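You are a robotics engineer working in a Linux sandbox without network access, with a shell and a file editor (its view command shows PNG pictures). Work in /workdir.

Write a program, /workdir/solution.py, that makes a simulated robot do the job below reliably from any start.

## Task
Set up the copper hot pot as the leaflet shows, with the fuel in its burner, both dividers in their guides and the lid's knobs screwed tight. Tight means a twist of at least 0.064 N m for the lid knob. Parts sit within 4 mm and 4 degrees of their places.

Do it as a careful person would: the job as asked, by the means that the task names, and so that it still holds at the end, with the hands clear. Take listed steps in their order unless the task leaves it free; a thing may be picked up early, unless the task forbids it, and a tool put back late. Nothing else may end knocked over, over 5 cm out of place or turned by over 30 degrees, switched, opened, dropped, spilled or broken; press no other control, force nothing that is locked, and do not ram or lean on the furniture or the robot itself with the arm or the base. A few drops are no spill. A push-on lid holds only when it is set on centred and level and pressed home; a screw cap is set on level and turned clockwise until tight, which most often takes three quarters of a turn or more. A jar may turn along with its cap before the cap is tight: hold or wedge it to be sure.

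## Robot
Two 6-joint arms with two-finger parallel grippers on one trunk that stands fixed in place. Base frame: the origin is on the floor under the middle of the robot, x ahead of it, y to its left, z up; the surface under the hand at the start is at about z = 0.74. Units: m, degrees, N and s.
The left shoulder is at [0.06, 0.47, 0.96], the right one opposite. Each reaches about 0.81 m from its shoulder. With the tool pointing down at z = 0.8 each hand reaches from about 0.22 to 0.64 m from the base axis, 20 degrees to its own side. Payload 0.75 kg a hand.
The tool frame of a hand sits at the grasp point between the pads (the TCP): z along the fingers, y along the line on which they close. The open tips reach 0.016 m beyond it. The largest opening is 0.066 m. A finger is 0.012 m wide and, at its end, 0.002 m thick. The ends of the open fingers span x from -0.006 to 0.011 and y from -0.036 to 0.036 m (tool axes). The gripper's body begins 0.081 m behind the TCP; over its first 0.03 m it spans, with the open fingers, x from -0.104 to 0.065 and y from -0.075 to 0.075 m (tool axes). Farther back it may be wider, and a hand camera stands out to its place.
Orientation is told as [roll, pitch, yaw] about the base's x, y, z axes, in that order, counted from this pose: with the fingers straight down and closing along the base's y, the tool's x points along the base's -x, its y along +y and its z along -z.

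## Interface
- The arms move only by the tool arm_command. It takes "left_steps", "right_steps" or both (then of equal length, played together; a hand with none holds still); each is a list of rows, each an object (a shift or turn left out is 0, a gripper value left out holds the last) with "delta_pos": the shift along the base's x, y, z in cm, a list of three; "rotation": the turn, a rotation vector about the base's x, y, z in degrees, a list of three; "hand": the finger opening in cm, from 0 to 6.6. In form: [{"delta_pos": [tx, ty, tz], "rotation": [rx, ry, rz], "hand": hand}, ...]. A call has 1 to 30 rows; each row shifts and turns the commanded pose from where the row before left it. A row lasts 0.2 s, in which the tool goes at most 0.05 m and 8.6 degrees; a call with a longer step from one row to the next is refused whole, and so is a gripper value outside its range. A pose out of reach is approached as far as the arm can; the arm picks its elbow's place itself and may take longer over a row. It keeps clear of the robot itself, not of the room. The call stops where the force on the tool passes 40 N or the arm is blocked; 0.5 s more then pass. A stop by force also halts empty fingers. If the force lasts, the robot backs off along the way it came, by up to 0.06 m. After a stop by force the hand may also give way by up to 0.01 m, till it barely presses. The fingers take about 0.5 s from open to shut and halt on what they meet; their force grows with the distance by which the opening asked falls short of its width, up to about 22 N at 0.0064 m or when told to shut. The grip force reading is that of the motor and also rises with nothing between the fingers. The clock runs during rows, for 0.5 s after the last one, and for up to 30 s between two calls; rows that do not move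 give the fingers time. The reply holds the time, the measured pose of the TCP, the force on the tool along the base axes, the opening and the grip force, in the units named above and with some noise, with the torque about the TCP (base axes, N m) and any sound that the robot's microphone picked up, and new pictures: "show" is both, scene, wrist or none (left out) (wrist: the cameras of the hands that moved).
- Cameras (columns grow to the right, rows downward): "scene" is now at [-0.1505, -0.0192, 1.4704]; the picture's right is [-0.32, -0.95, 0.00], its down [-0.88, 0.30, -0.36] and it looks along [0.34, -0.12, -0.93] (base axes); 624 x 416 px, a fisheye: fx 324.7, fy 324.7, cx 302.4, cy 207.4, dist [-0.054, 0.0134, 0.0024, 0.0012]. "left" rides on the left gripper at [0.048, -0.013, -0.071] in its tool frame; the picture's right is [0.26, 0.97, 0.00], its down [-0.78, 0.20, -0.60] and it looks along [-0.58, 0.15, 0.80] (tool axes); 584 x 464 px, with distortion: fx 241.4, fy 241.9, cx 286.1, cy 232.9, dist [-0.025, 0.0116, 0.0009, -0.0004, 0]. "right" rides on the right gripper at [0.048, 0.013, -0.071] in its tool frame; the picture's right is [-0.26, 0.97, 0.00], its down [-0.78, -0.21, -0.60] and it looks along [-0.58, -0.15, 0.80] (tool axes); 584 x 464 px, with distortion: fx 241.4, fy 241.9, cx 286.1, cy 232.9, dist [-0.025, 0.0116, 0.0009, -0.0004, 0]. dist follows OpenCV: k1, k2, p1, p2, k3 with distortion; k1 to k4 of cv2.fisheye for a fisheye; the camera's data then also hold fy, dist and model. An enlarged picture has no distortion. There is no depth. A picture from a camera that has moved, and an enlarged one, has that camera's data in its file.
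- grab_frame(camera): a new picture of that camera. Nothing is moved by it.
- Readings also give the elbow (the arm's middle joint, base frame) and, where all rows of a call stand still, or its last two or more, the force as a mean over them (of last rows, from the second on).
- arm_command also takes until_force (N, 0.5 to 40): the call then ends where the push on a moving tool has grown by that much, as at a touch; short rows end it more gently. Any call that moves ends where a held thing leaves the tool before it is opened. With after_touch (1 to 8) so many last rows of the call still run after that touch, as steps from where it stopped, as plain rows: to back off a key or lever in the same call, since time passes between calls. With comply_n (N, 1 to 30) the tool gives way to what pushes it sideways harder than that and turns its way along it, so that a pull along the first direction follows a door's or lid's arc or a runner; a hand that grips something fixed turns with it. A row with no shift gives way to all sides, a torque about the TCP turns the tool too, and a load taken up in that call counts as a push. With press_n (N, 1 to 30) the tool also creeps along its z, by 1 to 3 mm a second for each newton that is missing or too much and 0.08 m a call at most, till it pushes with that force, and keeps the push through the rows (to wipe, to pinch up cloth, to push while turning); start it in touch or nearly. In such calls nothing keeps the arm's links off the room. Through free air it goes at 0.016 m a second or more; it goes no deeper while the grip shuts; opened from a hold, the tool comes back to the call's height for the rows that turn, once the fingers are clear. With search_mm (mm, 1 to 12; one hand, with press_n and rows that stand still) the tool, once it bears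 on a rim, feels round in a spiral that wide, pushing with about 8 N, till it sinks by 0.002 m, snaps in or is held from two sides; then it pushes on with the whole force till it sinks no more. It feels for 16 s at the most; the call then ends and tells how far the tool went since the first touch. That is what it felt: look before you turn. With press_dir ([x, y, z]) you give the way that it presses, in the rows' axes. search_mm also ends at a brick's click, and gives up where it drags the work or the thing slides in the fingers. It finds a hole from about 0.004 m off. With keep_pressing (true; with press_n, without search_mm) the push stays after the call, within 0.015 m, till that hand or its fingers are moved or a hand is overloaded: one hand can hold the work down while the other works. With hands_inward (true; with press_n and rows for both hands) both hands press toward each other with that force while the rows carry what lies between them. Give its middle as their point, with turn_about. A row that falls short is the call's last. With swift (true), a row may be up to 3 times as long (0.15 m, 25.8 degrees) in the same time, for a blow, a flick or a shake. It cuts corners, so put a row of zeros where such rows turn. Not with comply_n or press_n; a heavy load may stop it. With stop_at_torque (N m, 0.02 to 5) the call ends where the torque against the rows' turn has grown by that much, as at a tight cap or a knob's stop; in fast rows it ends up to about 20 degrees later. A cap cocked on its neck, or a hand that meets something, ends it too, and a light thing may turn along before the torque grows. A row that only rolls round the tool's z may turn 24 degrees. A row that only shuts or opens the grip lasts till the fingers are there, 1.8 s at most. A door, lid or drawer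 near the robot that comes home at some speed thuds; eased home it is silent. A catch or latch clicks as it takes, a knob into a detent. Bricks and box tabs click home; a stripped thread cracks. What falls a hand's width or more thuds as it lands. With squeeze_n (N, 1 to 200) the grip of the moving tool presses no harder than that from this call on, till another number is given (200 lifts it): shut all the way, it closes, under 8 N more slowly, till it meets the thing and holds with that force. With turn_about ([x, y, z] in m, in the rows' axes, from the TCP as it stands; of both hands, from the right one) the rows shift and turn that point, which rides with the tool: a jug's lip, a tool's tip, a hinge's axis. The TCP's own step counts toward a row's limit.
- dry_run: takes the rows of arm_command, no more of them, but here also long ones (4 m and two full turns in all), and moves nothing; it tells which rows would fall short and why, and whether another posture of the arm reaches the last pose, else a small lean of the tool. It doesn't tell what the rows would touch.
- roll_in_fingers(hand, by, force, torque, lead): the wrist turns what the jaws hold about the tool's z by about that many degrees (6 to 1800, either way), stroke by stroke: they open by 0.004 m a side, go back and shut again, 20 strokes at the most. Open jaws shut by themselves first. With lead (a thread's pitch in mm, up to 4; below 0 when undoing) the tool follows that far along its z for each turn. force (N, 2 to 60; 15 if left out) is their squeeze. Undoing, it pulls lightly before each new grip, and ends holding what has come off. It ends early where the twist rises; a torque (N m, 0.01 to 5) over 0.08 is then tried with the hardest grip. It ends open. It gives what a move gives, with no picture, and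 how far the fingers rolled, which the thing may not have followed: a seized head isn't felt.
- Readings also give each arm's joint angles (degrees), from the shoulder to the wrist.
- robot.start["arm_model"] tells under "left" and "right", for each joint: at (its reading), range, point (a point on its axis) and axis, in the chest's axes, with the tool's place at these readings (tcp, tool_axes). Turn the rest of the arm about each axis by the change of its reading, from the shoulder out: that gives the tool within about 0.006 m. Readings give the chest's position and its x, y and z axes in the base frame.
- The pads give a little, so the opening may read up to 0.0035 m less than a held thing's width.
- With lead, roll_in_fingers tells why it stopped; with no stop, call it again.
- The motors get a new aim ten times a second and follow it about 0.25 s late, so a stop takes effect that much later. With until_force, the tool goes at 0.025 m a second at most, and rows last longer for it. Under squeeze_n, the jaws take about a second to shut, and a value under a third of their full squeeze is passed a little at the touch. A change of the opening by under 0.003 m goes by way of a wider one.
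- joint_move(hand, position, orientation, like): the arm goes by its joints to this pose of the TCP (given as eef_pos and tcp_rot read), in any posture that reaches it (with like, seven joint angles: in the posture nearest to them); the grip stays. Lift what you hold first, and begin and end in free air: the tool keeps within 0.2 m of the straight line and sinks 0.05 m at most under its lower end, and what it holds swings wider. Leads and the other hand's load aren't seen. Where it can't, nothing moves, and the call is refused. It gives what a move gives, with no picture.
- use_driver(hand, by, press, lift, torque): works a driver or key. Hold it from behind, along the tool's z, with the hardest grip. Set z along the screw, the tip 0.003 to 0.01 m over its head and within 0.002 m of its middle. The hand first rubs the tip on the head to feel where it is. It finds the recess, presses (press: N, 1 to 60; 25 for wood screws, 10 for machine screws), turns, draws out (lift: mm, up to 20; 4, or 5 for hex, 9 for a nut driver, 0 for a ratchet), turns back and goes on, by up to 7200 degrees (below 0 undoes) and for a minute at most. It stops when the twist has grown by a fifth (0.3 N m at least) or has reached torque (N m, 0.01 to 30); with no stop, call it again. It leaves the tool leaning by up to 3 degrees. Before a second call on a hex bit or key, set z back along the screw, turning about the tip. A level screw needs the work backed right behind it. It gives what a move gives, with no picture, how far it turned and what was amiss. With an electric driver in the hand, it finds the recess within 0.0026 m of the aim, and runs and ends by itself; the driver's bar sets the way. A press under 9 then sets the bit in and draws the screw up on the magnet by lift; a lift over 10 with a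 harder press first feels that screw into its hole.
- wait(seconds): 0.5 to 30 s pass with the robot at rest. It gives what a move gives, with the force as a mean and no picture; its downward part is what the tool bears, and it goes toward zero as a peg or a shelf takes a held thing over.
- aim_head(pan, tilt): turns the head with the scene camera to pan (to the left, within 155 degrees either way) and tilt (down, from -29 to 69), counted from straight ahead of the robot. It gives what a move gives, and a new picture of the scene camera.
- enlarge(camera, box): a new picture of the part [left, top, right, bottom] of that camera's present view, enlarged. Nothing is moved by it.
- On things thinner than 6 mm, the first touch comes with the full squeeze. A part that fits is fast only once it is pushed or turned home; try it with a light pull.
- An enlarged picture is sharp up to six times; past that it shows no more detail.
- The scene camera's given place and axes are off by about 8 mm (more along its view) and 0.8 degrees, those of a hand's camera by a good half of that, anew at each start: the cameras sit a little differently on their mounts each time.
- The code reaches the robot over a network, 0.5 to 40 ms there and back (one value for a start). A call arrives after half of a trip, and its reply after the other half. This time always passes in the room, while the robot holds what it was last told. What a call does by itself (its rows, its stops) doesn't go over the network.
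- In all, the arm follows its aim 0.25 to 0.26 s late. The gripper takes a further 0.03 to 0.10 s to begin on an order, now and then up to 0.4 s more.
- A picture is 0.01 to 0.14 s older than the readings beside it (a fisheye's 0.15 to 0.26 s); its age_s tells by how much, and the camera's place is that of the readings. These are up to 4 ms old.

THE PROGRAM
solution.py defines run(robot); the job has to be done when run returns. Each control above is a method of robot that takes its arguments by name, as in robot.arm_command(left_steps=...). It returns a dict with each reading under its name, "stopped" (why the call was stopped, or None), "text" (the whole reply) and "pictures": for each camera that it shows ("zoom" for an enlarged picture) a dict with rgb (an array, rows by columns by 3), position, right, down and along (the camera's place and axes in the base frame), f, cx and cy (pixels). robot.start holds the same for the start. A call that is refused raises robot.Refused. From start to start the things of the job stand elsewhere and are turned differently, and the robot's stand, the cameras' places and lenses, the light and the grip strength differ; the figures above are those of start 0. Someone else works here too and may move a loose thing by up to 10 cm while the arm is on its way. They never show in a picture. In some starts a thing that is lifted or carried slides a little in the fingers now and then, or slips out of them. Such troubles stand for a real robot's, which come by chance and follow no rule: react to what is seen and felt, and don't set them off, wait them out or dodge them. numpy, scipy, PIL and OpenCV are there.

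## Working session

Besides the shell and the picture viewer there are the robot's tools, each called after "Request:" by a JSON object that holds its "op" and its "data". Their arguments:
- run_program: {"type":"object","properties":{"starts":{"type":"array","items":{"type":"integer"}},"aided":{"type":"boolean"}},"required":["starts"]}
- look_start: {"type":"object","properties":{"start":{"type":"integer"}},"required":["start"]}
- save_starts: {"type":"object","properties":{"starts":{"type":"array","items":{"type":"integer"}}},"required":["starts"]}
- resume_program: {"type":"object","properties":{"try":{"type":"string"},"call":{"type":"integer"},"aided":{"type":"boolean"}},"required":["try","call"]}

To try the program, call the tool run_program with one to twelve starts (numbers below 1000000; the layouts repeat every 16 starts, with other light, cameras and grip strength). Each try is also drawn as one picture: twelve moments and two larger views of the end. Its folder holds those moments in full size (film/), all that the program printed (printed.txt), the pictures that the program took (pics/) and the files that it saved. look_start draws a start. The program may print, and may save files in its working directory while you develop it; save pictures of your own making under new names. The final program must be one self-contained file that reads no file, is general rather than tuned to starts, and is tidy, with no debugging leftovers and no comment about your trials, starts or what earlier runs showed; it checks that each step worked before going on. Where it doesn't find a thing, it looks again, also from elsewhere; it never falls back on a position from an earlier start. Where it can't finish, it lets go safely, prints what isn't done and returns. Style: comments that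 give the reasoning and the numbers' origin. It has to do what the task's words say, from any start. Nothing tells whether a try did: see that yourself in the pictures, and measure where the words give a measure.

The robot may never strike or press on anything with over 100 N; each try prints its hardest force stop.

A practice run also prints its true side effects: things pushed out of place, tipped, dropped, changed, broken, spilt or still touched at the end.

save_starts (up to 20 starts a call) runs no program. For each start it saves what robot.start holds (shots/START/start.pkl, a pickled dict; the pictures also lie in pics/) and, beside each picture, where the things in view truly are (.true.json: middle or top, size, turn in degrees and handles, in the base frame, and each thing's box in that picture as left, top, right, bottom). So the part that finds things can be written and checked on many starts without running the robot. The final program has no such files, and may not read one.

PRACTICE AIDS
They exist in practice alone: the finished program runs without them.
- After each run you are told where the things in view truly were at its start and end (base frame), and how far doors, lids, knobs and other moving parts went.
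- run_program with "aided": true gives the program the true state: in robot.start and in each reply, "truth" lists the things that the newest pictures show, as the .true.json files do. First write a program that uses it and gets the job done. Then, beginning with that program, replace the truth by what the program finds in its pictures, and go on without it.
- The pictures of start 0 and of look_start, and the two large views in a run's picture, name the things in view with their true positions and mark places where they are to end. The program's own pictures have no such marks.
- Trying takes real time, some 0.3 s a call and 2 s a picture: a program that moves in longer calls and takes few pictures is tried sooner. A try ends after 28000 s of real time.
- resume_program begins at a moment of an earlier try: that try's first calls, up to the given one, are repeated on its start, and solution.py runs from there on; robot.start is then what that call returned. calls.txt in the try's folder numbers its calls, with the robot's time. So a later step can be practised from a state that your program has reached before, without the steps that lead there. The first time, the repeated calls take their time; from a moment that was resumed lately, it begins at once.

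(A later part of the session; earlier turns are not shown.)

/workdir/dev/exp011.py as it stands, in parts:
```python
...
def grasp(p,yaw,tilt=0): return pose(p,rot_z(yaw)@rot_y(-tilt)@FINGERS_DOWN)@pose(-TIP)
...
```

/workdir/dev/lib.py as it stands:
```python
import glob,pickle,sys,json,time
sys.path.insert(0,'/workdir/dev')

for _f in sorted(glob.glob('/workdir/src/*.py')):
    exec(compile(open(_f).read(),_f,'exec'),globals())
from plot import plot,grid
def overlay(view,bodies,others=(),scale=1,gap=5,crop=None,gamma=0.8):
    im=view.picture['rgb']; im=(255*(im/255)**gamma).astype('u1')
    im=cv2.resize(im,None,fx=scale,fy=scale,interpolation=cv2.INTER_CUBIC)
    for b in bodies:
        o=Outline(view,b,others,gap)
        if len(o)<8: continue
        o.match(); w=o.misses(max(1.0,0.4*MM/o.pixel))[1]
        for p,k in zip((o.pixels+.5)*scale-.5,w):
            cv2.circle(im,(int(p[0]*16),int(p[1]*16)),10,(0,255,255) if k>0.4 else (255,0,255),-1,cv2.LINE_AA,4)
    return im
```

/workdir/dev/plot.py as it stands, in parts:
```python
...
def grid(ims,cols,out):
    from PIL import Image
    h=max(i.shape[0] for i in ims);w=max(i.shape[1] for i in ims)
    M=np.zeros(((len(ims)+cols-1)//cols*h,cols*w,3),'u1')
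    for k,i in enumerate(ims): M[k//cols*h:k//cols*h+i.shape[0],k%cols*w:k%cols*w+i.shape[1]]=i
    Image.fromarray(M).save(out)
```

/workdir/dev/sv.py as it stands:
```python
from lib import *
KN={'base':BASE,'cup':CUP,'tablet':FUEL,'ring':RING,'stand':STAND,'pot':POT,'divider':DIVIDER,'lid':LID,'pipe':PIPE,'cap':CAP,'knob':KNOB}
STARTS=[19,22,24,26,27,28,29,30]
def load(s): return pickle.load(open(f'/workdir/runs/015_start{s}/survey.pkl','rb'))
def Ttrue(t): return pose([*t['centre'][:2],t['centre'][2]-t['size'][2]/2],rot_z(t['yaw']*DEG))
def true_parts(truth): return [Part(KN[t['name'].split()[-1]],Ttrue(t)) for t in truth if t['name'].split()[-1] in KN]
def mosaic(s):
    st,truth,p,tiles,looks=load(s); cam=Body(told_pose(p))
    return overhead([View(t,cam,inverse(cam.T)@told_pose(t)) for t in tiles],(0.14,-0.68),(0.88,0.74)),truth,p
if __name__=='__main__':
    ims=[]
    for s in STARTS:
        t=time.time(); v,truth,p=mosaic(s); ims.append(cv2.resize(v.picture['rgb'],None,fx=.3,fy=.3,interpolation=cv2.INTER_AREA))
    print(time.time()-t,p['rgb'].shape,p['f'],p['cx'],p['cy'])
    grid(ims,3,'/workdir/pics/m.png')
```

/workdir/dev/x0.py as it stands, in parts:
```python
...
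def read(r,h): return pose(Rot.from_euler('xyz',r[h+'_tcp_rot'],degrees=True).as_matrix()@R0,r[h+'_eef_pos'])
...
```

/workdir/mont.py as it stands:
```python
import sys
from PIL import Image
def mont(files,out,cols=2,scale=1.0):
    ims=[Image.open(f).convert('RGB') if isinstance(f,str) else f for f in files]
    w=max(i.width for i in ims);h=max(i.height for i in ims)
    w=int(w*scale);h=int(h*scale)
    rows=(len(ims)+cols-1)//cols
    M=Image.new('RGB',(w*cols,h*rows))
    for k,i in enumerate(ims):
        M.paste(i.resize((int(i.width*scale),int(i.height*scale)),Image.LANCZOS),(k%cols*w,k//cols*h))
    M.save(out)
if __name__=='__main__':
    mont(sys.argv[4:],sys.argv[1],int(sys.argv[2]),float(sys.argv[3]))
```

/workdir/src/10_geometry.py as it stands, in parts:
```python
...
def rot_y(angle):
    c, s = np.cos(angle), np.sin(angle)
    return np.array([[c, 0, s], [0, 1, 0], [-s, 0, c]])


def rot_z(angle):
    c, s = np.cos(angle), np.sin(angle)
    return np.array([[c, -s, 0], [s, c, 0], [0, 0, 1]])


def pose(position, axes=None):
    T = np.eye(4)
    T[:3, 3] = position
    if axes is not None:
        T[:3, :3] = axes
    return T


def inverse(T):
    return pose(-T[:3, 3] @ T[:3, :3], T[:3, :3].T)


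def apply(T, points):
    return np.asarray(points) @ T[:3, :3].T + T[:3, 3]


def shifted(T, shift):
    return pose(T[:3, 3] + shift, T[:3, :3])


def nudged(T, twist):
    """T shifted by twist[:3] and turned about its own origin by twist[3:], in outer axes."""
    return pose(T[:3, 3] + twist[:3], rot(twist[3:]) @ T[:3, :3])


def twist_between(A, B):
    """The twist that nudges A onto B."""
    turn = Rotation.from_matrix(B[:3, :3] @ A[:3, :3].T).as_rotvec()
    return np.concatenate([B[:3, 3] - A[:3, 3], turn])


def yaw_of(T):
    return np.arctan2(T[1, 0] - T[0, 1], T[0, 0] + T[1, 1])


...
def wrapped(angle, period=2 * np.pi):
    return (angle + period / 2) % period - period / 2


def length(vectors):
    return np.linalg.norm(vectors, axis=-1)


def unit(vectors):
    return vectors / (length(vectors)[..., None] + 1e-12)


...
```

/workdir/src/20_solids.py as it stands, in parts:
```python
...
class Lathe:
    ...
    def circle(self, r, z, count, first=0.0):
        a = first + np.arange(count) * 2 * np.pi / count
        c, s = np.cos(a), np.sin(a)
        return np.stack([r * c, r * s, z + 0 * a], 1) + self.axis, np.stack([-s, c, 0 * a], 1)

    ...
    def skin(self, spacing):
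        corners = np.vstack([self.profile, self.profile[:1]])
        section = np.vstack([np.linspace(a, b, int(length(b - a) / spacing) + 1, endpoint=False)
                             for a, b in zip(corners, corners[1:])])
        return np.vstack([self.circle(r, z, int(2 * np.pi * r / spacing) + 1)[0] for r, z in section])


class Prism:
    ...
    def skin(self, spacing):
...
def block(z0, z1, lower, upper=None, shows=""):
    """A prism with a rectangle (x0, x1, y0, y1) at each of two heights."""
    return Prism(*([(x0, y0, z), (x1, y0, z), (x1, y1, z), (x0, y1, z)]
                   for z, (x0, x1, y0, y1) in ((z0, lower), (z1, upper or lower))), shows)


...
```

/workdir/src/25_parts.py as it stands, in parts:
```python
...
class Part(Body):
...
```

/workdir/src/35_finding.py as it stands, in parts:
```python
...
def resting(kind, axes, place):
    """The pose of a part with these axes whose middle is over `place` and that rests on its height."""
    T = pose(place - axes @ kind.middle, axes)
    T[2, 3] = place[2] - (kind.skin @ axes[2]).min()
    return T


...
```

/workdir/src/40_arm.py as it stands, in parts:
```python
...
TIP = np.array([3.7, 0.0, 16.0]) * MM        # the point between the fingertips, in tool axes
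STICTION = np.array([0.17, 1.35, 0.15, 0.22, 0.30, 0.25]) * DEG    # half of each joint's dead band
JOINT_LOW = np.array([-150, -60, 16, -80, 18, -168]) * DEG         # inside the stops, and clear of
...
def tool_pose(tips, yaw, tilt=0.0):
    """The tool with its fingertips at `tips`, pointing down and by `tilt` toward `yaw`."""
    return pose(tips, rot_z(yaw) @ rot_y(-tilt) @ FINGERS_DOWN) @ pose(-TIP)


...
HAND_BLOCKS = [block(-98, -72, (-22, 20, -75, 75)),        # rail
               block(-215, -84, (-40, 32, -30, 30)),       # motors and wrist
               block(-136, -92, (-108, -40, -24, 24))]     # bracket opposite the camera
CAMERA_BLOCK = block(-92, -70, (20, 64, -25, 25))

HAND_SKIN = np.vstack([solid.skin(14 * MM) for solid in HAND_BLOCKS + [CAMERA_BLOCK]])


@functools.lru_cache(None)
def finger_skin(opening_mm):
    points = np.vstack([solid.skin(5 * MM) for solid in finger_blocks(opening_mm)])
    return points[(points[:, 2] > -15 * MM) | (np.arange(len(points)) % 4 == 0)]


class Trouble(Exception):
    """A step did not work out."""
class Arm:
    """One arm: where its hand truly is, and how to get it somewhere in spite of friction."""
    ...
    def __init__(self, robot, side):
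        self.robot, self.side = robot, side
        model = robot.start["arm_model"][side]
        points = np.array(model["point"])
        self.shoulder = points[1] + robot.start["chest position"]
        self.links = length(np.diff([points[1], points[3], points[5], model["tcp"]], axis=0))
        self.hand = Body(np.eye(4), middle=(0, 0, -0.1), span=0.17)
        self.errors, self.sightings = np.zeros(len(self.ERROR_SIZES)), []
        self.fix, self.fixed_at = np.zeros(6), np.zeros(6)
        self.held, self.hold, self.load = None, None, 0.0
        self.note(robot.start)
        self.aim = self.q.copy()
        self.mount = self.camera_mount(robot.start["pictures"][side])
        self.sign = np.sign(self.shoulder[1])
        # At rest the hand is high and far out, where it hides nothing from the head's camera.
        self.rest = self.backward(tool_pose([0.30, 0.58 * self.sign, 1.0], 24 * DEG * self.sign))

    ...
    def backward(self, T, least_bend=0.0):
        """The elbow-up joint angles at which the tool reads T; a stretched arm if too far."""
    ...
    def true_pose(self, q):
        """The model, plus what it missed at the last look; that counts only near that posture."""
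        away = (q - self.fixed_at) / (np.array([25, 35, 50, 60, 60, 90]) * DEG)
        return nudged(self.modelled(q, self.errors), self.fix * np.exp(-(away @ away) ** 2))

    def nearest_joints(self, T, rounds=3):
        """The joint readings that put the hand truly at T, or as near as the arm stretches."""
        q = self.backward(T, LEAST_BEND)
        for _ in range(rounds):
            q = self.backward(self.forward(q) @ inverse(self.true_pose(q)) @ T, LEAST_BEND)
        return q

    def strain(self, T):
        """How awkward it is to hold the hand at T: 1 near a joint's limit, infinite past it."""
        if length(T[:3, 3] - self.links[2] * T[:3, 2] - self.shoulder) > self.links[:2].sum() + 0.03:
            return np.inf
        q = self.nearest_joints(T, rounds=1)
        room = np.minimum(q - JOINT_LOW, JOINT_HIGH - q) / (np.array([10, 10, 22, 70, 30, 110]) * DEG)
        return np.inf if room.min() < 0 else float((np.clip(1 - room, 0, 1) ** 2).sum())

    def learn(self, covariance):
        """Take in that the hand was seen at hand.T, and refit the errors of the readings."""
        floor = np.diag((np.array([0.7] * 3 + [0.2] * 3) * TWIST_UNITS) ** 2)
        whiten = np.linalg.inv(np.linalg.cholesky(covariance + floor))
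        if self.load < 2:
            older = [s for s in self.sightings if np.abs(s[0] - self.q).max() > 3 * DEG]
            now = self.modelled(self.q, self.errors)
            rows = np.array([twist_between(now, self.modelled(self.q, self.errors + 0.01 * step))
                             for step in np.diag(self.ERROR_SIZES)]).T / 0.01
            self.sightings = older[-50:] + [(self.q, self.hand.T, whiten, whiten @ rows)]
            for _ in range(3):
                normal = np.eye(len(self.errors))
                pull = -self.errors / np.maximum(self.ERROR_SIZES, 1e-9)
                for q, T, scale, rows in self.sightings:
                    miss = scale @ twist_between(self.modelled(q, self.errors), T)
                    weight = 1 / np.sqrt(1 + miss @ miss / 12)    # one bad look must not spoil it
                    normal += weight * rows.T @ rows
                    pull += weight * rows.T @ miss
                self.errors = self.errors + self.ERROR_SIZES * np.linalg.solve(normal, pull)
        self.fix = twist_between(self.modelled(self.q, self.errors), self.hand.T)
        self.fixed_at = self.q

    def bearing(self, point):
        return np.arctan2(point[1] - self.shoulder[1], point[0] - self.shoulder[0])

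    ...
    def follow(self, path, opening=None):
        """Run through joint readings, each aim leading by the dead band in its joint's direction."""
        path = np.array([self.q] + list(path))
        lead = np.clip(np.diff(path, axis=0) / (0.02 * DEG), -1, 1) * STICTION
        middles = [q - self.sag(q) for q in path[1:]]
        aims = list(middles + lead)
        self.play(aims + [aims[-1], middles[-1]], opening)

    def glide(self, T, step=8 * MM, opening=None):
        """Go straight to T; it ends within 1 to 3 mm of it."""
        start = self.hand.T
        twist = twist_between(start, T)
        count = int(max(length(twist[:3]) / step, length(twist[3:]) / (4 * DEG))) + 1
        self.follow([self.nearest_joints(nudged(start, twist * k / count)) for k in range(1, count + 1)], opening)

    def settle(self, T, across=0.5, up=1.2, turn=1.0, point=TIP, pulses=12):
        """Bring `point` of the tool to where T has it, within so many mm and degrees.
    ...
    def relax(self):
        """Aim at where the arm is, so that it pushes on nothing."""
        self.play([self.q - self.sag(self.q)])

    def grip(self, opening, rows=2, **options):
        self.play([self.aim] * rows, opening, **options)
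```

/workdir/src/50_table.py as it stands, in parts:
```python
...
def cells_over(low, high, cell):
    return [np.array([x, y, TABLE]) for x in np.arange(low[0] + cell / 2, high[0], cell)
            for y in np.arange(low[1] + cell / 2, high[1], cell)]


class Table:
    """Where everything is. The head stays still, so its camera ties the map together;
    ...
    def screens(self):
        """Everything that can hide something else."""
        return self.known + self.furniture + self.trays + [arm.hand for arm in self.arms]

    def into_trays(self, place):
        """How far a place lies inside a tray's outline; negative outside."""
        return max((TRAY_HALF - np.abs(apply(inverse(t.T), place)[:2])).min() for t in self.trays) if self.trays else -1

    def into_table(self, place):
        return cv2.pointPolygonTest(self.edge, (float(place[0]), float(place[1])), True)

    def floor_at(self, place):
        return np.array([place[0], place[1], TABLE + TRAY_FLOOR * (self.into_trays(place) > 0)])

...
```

```bash
cd /workdir; cat > src/60_planning.py <<'EOF'


# ---------------------------------------------------------------- planning

TURNS = [pose(0, rot_z(a * DEG)) for a in range(0, 360, 15)]
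EASY = 6.0       # the effort of a move that needs no second thought


class Relief:
    """The heights of some bodies as seen from above, grown by each of four margins."""

    CELL = 1.5 * MM
    MARGINS = np.array([1, 3, 6, 11])    # in cells
    CORNER, SHAPE = np.array([0.0, -0.9]), np.array([660, 1200])

    def __init__(self, bodies):
        heights = np.full(self.SHAPE, TABLE, np.float32)
        for body in bodies:
            points = apply(body.T, body.kind.fine_skin)
            np.maximum.at(heights.ravel(), self.cells(points), points[:, 2].astype(np.float32))
        discs = [cv2.getStructuringElement(cv2.MORPH_ELLIPSE, (2 * m + 1, 2 * m + 1)) for m in self.MARGINS]
        self.grown = np.stack([cv2.dilate(heights, disc).ravel() for disc in discs], 1)

    def cells(self, points):
        index = np.clip(((points[:, :2] - self.CORNER) / self.CELL).astype(int), 0, self.SHAPE - 1)
        return index[:, 0] * self.SHAPE[1] + index[:, 1]

    def lifts(self, points):
        """How far the points have to rise to keep each margin."""
        return (self.grown[self.cells(points)] - points[:, 2:]).max(0) + self.MARGINS * self.CELL


def arm_skin(arm, T):
    """Points on the hand, without its fingers, and under the forearm."""
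    q = arm.backward(T)
    fore = pose(T[:3, 3] - arm.links[2] * T[:3, 2], rot_z(q[0]) @ rot_y(q[1] + q[2]))
    return np.vstack([apply(T, HAND_SKIN), apply(fore, FOREARM_SKIN)])


def grasps(kind, lean=None):
    """The ways to hold a part, as the tool's poses in its frame, but for turns about its axis."""
    lean = kind.lean if lean is None else lean
    sides = TURNS[::12] if kind.grip[1] else TURNS[:1]    # a wall is pinched with either finger inside
    return [pose(kind.grip + [x * MM, 0, TIP_HALF_WIDTH * abs(np.sin(tilt * DEG))]) @ side
            @ tool_pose(0, 0, tilt * DEG)
            for tilt in (0, 10, 20, 30, 40, 50, -10, -20) if abs(tilt) <= lean
            for x in ((0, -7, 7) if kind is DIVIDER else (0,)) for side in sides]


def effort(arm, relief, kind, T, grasp):
    """The price of holding a part at T, and of getting there from above: for a joint near its
    limit, for leaning fingers and for a close shave. It is infinite where that cannot be done."""
    tool = T @ grasp
    lean = np.arccos(np.clip(-tool[2, 2], -1, 1))
    price = np.inf if lean > 58 * DEG or abs(tool[2, 1]) > 0.3 else arm.strain(tool)
    if price == np.inf:
        return price
    fingers = relief.lifts(apply(tool, finger_skin(round(kind.opening / MM))))
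    body = relief.lifts(arm_skin(arm, tool))
    price += np.array([np.inf, 1.2, 0.3, 0])[fingers > 0].sum() + np.array([np.inf, 4, 1.2, 0.3])[body > 0].sum()
    if price < np.inf:
        rise = max(fingers[-1], body[-1], relief.lifts(apply(T, kind.skin))[-1])
        price += 0.5 * arm.strain(shifted(tool, rise * UP))
    off_middle = abs((apply(grasp, TIP) - kind.middle) @ np.cross(grasp[:3, 1], UP))
    return price + (lean / (35 * DEG)) ** 2 + off_middle / (30 * MM)


def efforts(arms, relief, kind, T, ways):
    """The effort for each arm, each way to hold a part at T, and each turn of that about its axis."""
    return np.array([[[effort(arm, relief, kind, T @ turn, way) for turn in TURNS] for way in ways] for arm in arms])


def best_move(kind, picks, places, free):
    """The least effort of picking and placing with one grasp, and its index among the picks.
    If `free`, the part may end turned any way; else only by half a turn."""
    total = picks + np.min([np.roll(places, turn, 2) for turn in range(0, 24, 1 if free else 12)], 0)
    if kind is DIVIDER:
        total[..., np.arange(24) % 12 > 0] = np.inf
    return total.min(), np.unravel_index(total.argmin(), total.shape)


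def route(arm, table, relief, goal):
    """Poses that lead the hand over everything to `goal`, or to above it.

    The wrist swings about the shoulder, and what is held stays level. It is carried no higher
    than needed, and round things rather than over them, so that a slip does little harm.
    """
    def polar(T):
        wrist = T[:3, 3] - arm.links[2] * T[:3, 2] - arm.shoulder
        swing, heading = np.arctan2(wrist[1], wrist[0]), np.arctan2(-T[0, 1], T[1, 1])
        roll = -arm.backward(T)[5]
        return (np.array([swing, length(wrist[:2]), wrist[2], roll + wrapped(heading - swing - roll)]),
                pose(0, rot_z(-heading) @ T[:3, :3]))

    (first, first_lean), (last, last_lean) = polar(arm.hand.T), polar(goal)
    change = twist_between(first_lean, last_lean)
    own = finger_skin(round(arm.opening / MM) if arm.held else 66)
    if arm.held:
        own = np.vstack([own, apply(arm.hold, arm.held.kind.skin)])
    step, spare, slope = (14 * MM, 4 * MM, 1.5) if arm.held else (25 * MM, 20 * MM, 0.8)
    routes = []
    for bow in (0, -0.05, 0.05, -0.1, 0.1, -0.16):
        way = length((last - first) * [max(first[1], last[1]) + 0.05, 1, 0, 0.13]) + 0.2 * length(change)
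        count = int((way + abs(bow)) / step) + 2
        poses, needs = [], []
        for share in np.linspace(0, 1, count):
            swing, reach, height, roll = first + share * (last - first)
            wrist = arm.shoulder + rot_z(swing) @ [reach + bow * np.sin(np.pi * share), 0, height]
            T = pose(wrist, rot_z(swing + roll)) @ nudged(first_lean, share * change) @ pose(arm.links[2] * UP)
            poses.append(T)
            needs.append(T[2, 3] + spare + relief.lifts(np.vstack([apply(T, own), arm_skin(arm, T)]))[-1])
        needs[0], needs[-1] = max(needs[0], poses[0][2, 3]), max(needs[-1], goal[2, 3])
        apart = np.abs(np.arange(count) - np.arange(count)[:, None])
        heights = (np.array(needs) - slope * step * (apart - 1).clip(0)).max(1)    # the arm cuts corners
        poses = [shifted(T, (z - T[2, 3]) * UP) for T, z in zip(poses, heights)]
        price = sum(T[2, 3] - TABLE + 0.05 + (arm.strain(T) == np.inf)
                    + 0.5 * bool(arm.held and table.into_table(T[:3, 3]) < 0.04) for T in poses)
        routes.append((price, poses))
    return min(routes, key=lambda entry: entry[0])[1]
EOF
python3 - <<'EOF'
p='/workdir/src/40_arm.py'; s=open(p).read()
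s=s.replace('''HAND_SKIN = np.vstack([solid.skin(14 * MM) for solid in HAND_BLOCKS + [CAMERA_BLOCK]])
''','''HAND_SKIN = np.vstack([solid.skin(14 * MM) for solid in HAND_BLOCKS + [CAMERA_BLOCK]])
FOREARM_SKIN = block(-300, 25, (-30, 30, -35, 35)).skin(25 * MM)    # from the wrist, z away from the elbow
''')
s=s.replace("STICTION =","TIP_HALF_WIDTH = 4.9 * MM\nSTICTION =",1)
s=s.replace('''    def glide(self, T, step=8 * MM, opening=None):
        """Go straight to T; it ends within 1 to 3 mm of it."""
        start = self.hand.T
        twist = twist_between(start, T)
        count = int(max(length(twist[:3]) / step, length(twist[3:]) / (4 * DEG))) + 1
        self.follow([self.nearest_joints(nudged(start, twist * k / count)) for k in range(1, count + 1)], opening)
''','''    def glide(self, *poses, step=8 * MM, opening=None):
        """Go straight from pose to pose; it ends within 1 to 3 mm of the last."""
        path = []
        for start, end in zip((self.hand.T,) + poses, poses):
            twist = twist_between(start, end)
            count = int(max(length(twist[:3]) / step, length(twist[3:]) / (8 * DEG))) + 1
            path += [self.nearest_joints(nudged(start, twist * k / count)) for k in range(1, count + 1)]
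        self.follow(path, opening)
''')
s=s.replace("if self.load < 2:","if not self.held or self.held.kind.weight < 2:")
open(p,'w').write(s)
p='/workdir/src/50_table.py'; s=open(p).read()
s=s.replace('''    def into_trays(self''','''    def obstacles(self, but=None):
        return [b for b in self.known + self.furniture + self.trays if b is not but]

    def into_trays(self''',1)
s=s.replace("return self.known + self.furniture + self.trays + [arm.hand for arm in self.arms]","return self.obstacles() + [arm.hand for arm in self.arms]")
open(p,'w').write(s)
EOF
cat > src/70_handling.py <<'EOF'


# ---------------------------------------------------------------- picking and placing

class Goal:
    """A pose for a part: on the table, or riding on the part `parent`."""

    def __init__(self, T, parent=None, free=True):
        self.parent, self.free = parent, free    # free: the part may be turned any way about its axis
        self.local = inverse(parent.T) @ T if parent else T

    @property
    def T(self):
        return self.parent.T @ self.local if self.parent else self.local


class Hands:
    """The arms at work. Every approach is made in stages, with a look after each."""

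    def __init__(self, table):
        self.table, self.arms = table, table.arms

    def travel(self, arm, goal, opening=None):
        """Take the hand to `goal`, or to as low over it as is safe."""
        for other in self.arms:
            if other is not arm:
                self.rest(other)
        relief = Relief(self.table.obstacles(but=arm.held))
        poses = route(arm, self.table, relief, goal)
        arm.glide(*poses, step=(26 if arm.held else 40) * MM, opening=opening)

    def rest(self, arm):
        if np.abs(arm.q - arm.rest).max() > 8 * DEG:
            poses = route(arm, self.table, Relief(self.table.obstacles(but=arm.held)), arm.true_pose(arm.rest))
            arm.glide(*poses, step=(26 if arm.held else 40) * MM)

    def calibrate(self, arm):
        """Look at the table from five postures, to learn the errors of the arm's readings."""
        for x, y, z, yaw, tilt in ((0.30, 0.40, 0.96, -10, -10), (0.36, 0.30, 0.94, -70, -10),
                                   (0.33, 0.10, 0.92, -10, 0), (0.38, 0.04, 0.92, -50, 20),
                                   (0.38, 0.20, 0.94, 50, 0)):
            self.travel(arm, tool_pose([x, y * arm.sign, z], yaw * arm.sign * DEG, tilt * DEG))
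            self.table.look(arm)
        if len(arm.sightings) < 3:
            raise Trouble(f"the {arm.side} hand's camera does not recognise the table")

    def take_hold(self, arm, part, grasp):
        kind, table = part.kind, self.table
        top = apply(part.T, kind.skin)[:, 2].max() - apply(part.T @ grasp, TIP)[2]
        self.travel(arm, shifted(part.T @ grasp, (top + 35 * MM) * UP), kind.opening)
        table.look(arm, part)
        arm.glide(shifted(part.T @ grasp, (top + 7 * MM) * UP))
        table.look(arm, part)
        arm.settle(shifted(part.T @ grasp, (top + 6 * MM) * UP), across=1, up=3, turn=1.5)
        arm.glide(shifted(part.T @ grasp, 1.5 * MM * UP), step=4 * MM)
        table.look(arm, part)
        arm.settle(part.T @ grasp, across=0.7, up=0.9, turn=0.8)
        if length(apply(arm.hand.T, TIP) - apply(part.T @ grasp, TIP)) > 3.5 * MM:
            raise Trouble(f"the fingers do not get round the {kind.name}")
        arm.grip(0, squeeze_n=200)
        if abs(arm.opening - kind.width) > min(3 * MM, 0.6 * kind.width):
            raise Trouble(f"the fingers missed the {kind.name}")
        hold = inverse(arm.hand.T) @ part.T
        arm.held, arm.hold = part, shifted(hold, -apply(hold @ grasp, TIP) * [0, 1, 0])    # the pads centre it
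        part.seated = False

    def check_hold(self, arm):
        kind = arm.held.kind
        if arm.opening < 0.4 * kind.width:
            raise Trouble(f"the {kind.name} has slipped out of the fingers")

    def pick(self, arm, part, grasp):
        self.take_hold(arm, part, grasp)
        arm.load = part.kind.weight
        arm.glide(shifted(arm.hand.T, 20 * MM * UP), step=4 * MM)
        self.check_hold(arm)
        self.table.look(arm)

    def let_go(self, arm):
        """Take the strain off the arm, open the fingers and draw them up past the part."""
        part = arm.held
        arm.load = 0.0
        arm.relax()
        arm.held, part.anchor = None, part.T
        arm.grip(part.kind.opening)
        top = apply(part.T, part.kind.skin)[:, 2].max() - apply(arm.hand.T, TIP)[2]
        arm.glide(shifted(arm.hand.T, (top + 15 * MM) * UP), step=5 * MM)

    def lower(self, arm, goal):
        """Carry the held part to a goal and lower it in; the fingers keep their hold."""
        part, table = arm.held, self.table
        kind, relief = part.kind, Relief(table.obstacles(but=part))
        depth, drop = (kind.depth, kind.drop) if goal.parent else (0, 0)
        turns = TURNS if goal.free else TURNS[::12]
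        prices = [effort(arm, relief, kind, shifted(goal.T, (drop + 2 * MM) * UP) @ t, inverse(arm.hold)) for t in turns]
        if min(prices) == np.inf:
            raise Trouble(f"the {kind.name} cannot be set down as it is held")
        turn = turns[int(np.argmin(prices))]

        def over(height):
            return shifted(goal.T @ turn @ inverse(arm.hold), height * UP)

        def look():
            self.check_hold(arm)
            table.look(arm, goal.parent, with_head=goal.parent is not None)

        def line_up(height, across):
            arm.glide(over(height))
            for _ in range(5):
                look()
                miss = twist_between(part.T, over(height) @ arm.hold)
                if length(miss[:2]) < 1.5 * across * MM and length(miss[3:]) < 1.3 * DEG:
                    break
                arm.settle(over(height), across, up=2, turn=0.8, point=arm.hold[:3, 3])

        self.travel(arm, over(depth + 15 * MM))
        look()
        if kind is LID and goal.parent:    # its collar has to pass the chimney first
            line_up(POT.height - kind.seat[2] - 5 * MM, 0.7)
        line_up(depth + 5 * MM, 0.4 if goal.parent else 1.5)
        arm.glide(over(drop - (0 if drop else 1.0 * MM)), step=2.5 * MM)
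        for _ in range(3):
            look()
            if part.at[2] - goal.T[2, 3] < drop + 1.5 * MM:
                break
            arm.settle(over(drop - 1.0 * MM), 0.5, up=1.5, pulses=3, point=arm.hold[:3, 3])

    def place(self, arm, goal):
        part = arm.held
        self.lower(arm, goal)
        self.let_go(arm)
        part.T = shifted(part.T, (goal.T[2, 3] - part.at[2]) * UP)
        self.table.look(arm, goal.parent, with_head=goal.parent is not None, doubtful=part)
        part.anchor = part.T

    def drag(self, arm, part, grasp, shift):
        """Pull a heavy part over the table. The soft arm trails, so it is sent on by as much."""
        self.take_hold(arm, part, grasp)
        end = shifted(arm.hand.T, shift)
        arm.glide(end, step=4 * MM)
        behind = np.clip((end[:3, 3] - arm.hand.at) @ unit(shift), 0, 25 * MM)
        arm.glide(shifted(end, behind * unit(shift)), step=4 * MM)
        part.T = resting(part.kind, rot_z(yaw_of(part.T)), self.table.floor_at(part.at))
        arm.hold = inverse(arm.hand.T) @ part.T
        self.let_go(arm)
        self.table.look(arm, part, with_head=True, doubtful=part)
        part.anchor = part.T
EOF
cat > src/80_job.py <<'EOF'


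# ---------------------------------------------------------------- the job

class Job:
    def __init__(self, table, hands):
        self.table, self.hands, self.arms = table, hands, table.arms
        self.base = table.part(BASE)

    # -- where things go

    def choose_site(self):
        """Where to build. Upright fingers reach 0.55 m from the shoulder, and the left hand needs
        them for the far divider and knob; the right hand reaches 0.62 m with little lean.
        The base is pulled no farther than that calls for."""
        table, start, best = self.table, self.base.at, (np.inf, self.base.at)
        least = min(-table.into_trays(start) - MM, BASE.radius + 6 * MM)
        for site in [start] + cells_over(start[:2] - [0.33, 0.15], start[:2] + [0.06, 0.15], 6 * MM):
            left, right = (length((site - arm.shoulder)[:2]) for arm in self.arms)
            price = (length(site - start) / 0.1 + 0.3 * (site is not start)
                     + (max(left - 0.495, 0) / 0.015) ** 2 + (max(right - 0.59, 0) / 0.04) ** 2
                     + (max(BASE.radius + 10 * MM - table.into_table(site), 0) / 0.008) ** 2)
            if price < best[0] and all(-table.into_trays(p) >= least for p in np.linspace(start, site, 12)):
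                best = min(best, (price + 0.5 * len(self.in_the_way(site)), site), key=lambda b: b[0])
        return best[1]

    def from_track(self, place, site):
        """How far a place is from the base's way to the site."""
        return length((np.linspace(self.base.at, site, 30) - place)[:, :2]).min() - BASE.radius

    def in_the_way(self, site):
        ahead = unit(site - self.base.at)
        return [p for p in self.table.known if p is not self.base and (p.centre - self.base.at)[:2] @ ahead[:2] > 0
                and self.from_track(p.centre, site) < p.kind.radius + 8 * MM]

    def seats(self, kind, parent):
        """The places of a kind of part on the part under it."""
        if kind is POT:    # turned so that dividers and knobs are equally far for the left arm
            axes = rot_z(self.arms[0].bearing(parent.at) - 45 * DEG - yaw_of(parent.T))
            return [parent.T @ pose(kind.seat, axes)]
        return [parent.T @ turn @ pose(kind.seat) for turn in TURNS[::24 // LEAFLET_ORDER.count(kind)]]

    def built_up_to(self, kind, site):
        """The hot pot as it will stand on the site when that kind of part is due."""
        stack = {BASE: Part(BASE, pose(site))}
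        for earlier in LEAFLET_ORDER[1:LEAFLET_ORDER.index(kind)]:
            real = self.table.part(earlier)
            stack[earlier] = real if real.seated else Part(earlier, self.seats(earlier, stack[earlier.on])[0])
        return stack

    def goal_of(self, part):
        kind, parent = part.kind, self.table.part(part.kind.on)
        taken = [p.at for p in self.table.known if p.kind is kind and p.seated and p is not part]
        free = [T for T in self.seats(kind, parent) if all(length(T[:3, 3] - at) > 0.03 for at in taken)]
        return Goal(max(free, key=lambda T: T[0, 3]), parent, kind.is_round)

    def lid_spots(self, lid):
        """Places on the lid's flat top, where the right hand can leave a knob for the left."""
        return [lid.T @ pose(rot_z(a * DEG) @ [54 * MM, 0, KNOB.seat[2]]) for a in range(0, 360, 15)
                if abs(wrapped(a - 90, 180)) >= 45]

    # -- what a move costs

    def rate(self, kind, relief, picks, seat, free):
        """The best way from the picks to a seat. Only upright fingers can screw a knob on."""
        places = efforts(self.arms, relief, kind, shifted(seat, kind.drop * UP), grasps(kind))
        if kind is KNOB:
            places[:, 1:] = np.inf
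        return best_move(kind, picks, places, free)
EOF
cat > dev/layouts.py <<'EOF'
from sv import *
class Fake:
    def aim_head(s,**k): pass
    def grab_frame(s,camera): return {'pictures':{camera:s.start['pictures']['scene']}}
_arms=None
def things(s):
    seen={}
    for c in ['scene','left','right']:
        for t in json.load(open(f'/workdir/shots/{s}/pics/000_{c}.true.json'))['things']: seen[(t['name'],tuple(t['centre']))]=t
    return list(seen.values())
def layout(s):
    global _arms
    r=Fake(); r.start=pickle.load(open(f'/workdir/shots/0/start.pkl','rb'))
    _arms=_arms or [Arm(r,h) for h in ('left','right')]
    T=Table(r,_arms); th=things(s); B=true_parts(th)
    for p in T.parts:
        b=next((b for b in B if b.kind is p.kind),None)
        if b: B.remove(b); p.T=p.anchor=b.T; p.lost=False
    mk=lambda k,t:Part(k,pose([*t['centre'][:2],TABLE],rot_z((t['yaw']+90)*DEG)))
    T.trays=[mk(TRAY,t) for t in th if 'tray' in t['name']]
    if s==9: T.trays.append(Part(TRAY,pose([0.464,0.37,TABLE],rot_z(-2*DEG))))
    D=[p for p in T.known if p.kind is DIVIDER]
    T.furniture=[PLATE,Part(RACK,pose((D[0].at+D[1].at)/2,rot_z(yaw_of(D[0].T)+np.pi/2)))]
    rt=min(T.trays,key=lambda t:t.at[1])
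    T.furniture.append(Part(LEAFLET,pose([{6:.868,8:.81,3:.778,10:.786,11:.85,13:.82}.get(s,.80),.06,TABLE])))
    e={6:.273,11:.281,13:.278}.get(s,.23); y=rt.at[1]+.28
    T.edge=np.array([[e,y-.6],[e,y+.6],[1,y+.6],[1,y-.6]],np.float32)[:,None]
    return T
def draw(T,extra=(),lines=()):
    im=np.full((260,440,3),255,'u1'); f=lambda P:np.c_[(0.72-P[:,1])*320,(0.92-P[:,0])*320].astype(int)
    C={'green':(170,220,180),'brass':(200,170,0),'copper':(210,110,50),'steel':(130,130,150),'pink':(255,120,180),'black':(0,0,0),'wood':(220,180,120),'paper':(230,230,230)}
    cv2.polylines(im,[f(T.edge[:,0])],True,(0,0,0))
    for b in T.trays+T.furniture+T.known:
        P=f(apply(b.T,b.kind.fine_skin)); P=P[(P>=0).all(1)&(P<[440,260]).all(1)]; im[P[:,1],P[:,0]]=C[b.kind.colour]
    for c,r in extra: cv2.circle(im,tuple(f(np.array([c]))[0].tolist()),int(r*320),(255,0,0))
    for l in lines: cv2.polylines(im,[f(np.array(l))],False,(0,0,255))
    return im
if __name__=='__main__':
    ims=[]
    for s in range(16):
        T=layout(s); J=Job(T,None); t=time.time(); site=J.choose_site()
        print(s,[p.kind.name for p in T.parts if p.lost],site[:2].round(3),'drag %.0f'%(length(site-J.base.at)/MM),[round(length((site-a.shoulder)[:2]),3).item() for a in T.arms],[p.kind.name for p in J.in_the_way(site)],'%.1fs'%(time.time()-t))
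        ims.append(draw(T,[(site,.08),(site,.155)])); cv2.putText(ims[-1],str(s),(5,20),0,.7,(0,0,0))
    grid(ims,4,'/workdir/pics/l.png')
EOF
cd dev; python3 layouts.py
```

```text
0 [] [0.323 0.047] drag 55 [0.498, 0.58] [] 0.1s
1 [] [0.337 0.06 ] drag 151 [0.495, 0.598] ['burner cup'] 0.2s
2 [] [0.339 0.059] drag 87 [0.497, 0.598] [] 0.1s
3 [] [0.329 0.053] drag 36 [0.496, 0.588] [] 0.1s
4 [] [0.338 0.06 ] drag 123 [0.495, 0.598] ['burner cup', 'fuel tablet'] 0.2s
5 [] [0.339 0.061] drag 148 [0.495, 0.6] ['burner cup'] 0.1s
6 [] [0.367 0.037] drag 209 [0.531, 0.593] ['chimney pipe'] 0.2s
7 [] [0.337 0.058] drag 186 [0.496, 0.596] ['chimney pipe'] 0.2s
8 [] [0.341 0.062] drag 185 [0.495, 0.602] ['burner cup', 'fuel tablet'] 0.2s
9 [] [0.335 0.059] drag 160 [0.495, 0.596] ['burner cup'] 0.2s
10 [] [0.338 0.057] drag 87 [0.498, 0.596] ['lid knob'] 0.1s
11 [] [0.372 0.107] drag 170 [0.479, 0.656] ['burner cup', 'fuel tablet'] 0.1s
12 [] [0.321 0.104] drag 139 [0.45, 0.631] ['flame ring'] 0.1s
13 [] [0.369 0.076] drag 164 [0.501, 0.627] ['flame ring'] 0.2s
14 [] [0.335 0.058] drag 144 [0.495, 0.595] ['flame ring'] 0.2s
15 [] [0.359 0.063] drag 122 [0.505, 0.611] ['chimney pipe'] 0.2s
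```

View /workdir/pics/l.png

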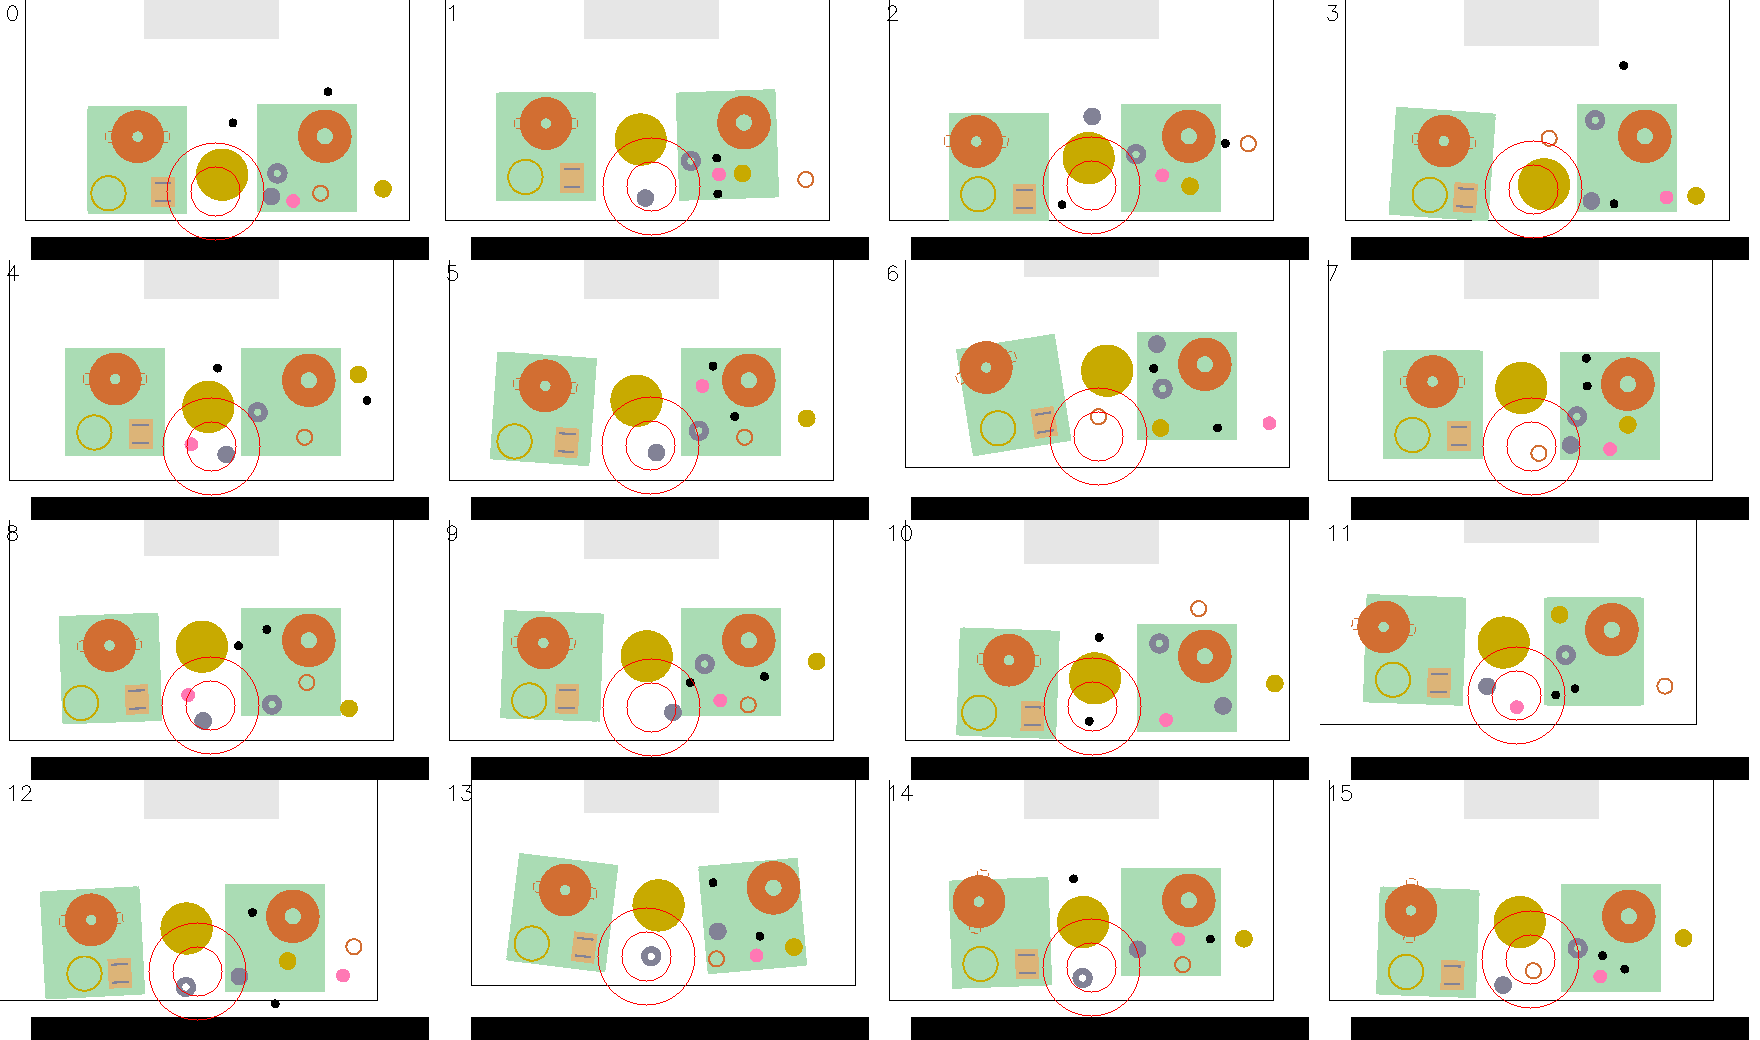

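```bash
cd /workdir; ls pics | head -50; ls runs; ls runs/001*/pics | head -20
```

```text
d.png
l.png
m.png
m2.png
002_start1
003_start0
004_start0
005_start0
005_start17
006_start0
006_start17
006_start2
007_start0
007_start5
008_start0
009_start0
009_start5
010_start5
011_start5
012_start5
013_start5
014_start5
015_start19
015_start22
015_start24
015_start26
015_start27
015_start28
015_start29
015_start30ls: cannot access 'runs/001*/pics': No such file or directory
```

```bash
cd /workdir; ls runs/002_start1/pics runs/003_start0/pics | head -60; cat runs/002_start1/calls.txt | cut -c1-150 | head
```

```text
runs/002_start1/pics:
000_left.json
000_left.png
000_right.json
000_right.png
000_scene.json
000_scene.png

runs/003_start0/pics:
000_left.json
000_left.png
000_right.json
000_right.png
000_scene.json
000_scene.png
001_scene.json
001_scene.png
003_scene.json
003_scene.png
004_zoom.json
004_zoom.png
005_zoom.json
005_zoom.png
006_zoom.json
006_zoom.png
007_zoom.json
007_zoom.png
008_zoom.json
008_zoom.png
009_zoom.json
009_zoom.png
010_zoom.json
010_zoom.pngcat: runs/002_start1/calls.txt: No such file or directory
```

```bash
cd /workdir; cat runs/003_start0/calls.txt | cut -c1-150; python3 mont.py pics/m.png 2 1 runs/003_start0/pics/004_zoom.png runs/003_start0/pics/005_zoom.png
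```

```text
1 1.4 s aim_head
2 3.3 s arm_command
3 3.4 s grab_frame
4 3.4 s enlarge
5 3.4 s enlarge
6 3.5 s enlarge
7 3.5 s enlarge
8 3.6 s enlarge
9 3.6 s enlarge
10 3.6 s enlarge
```

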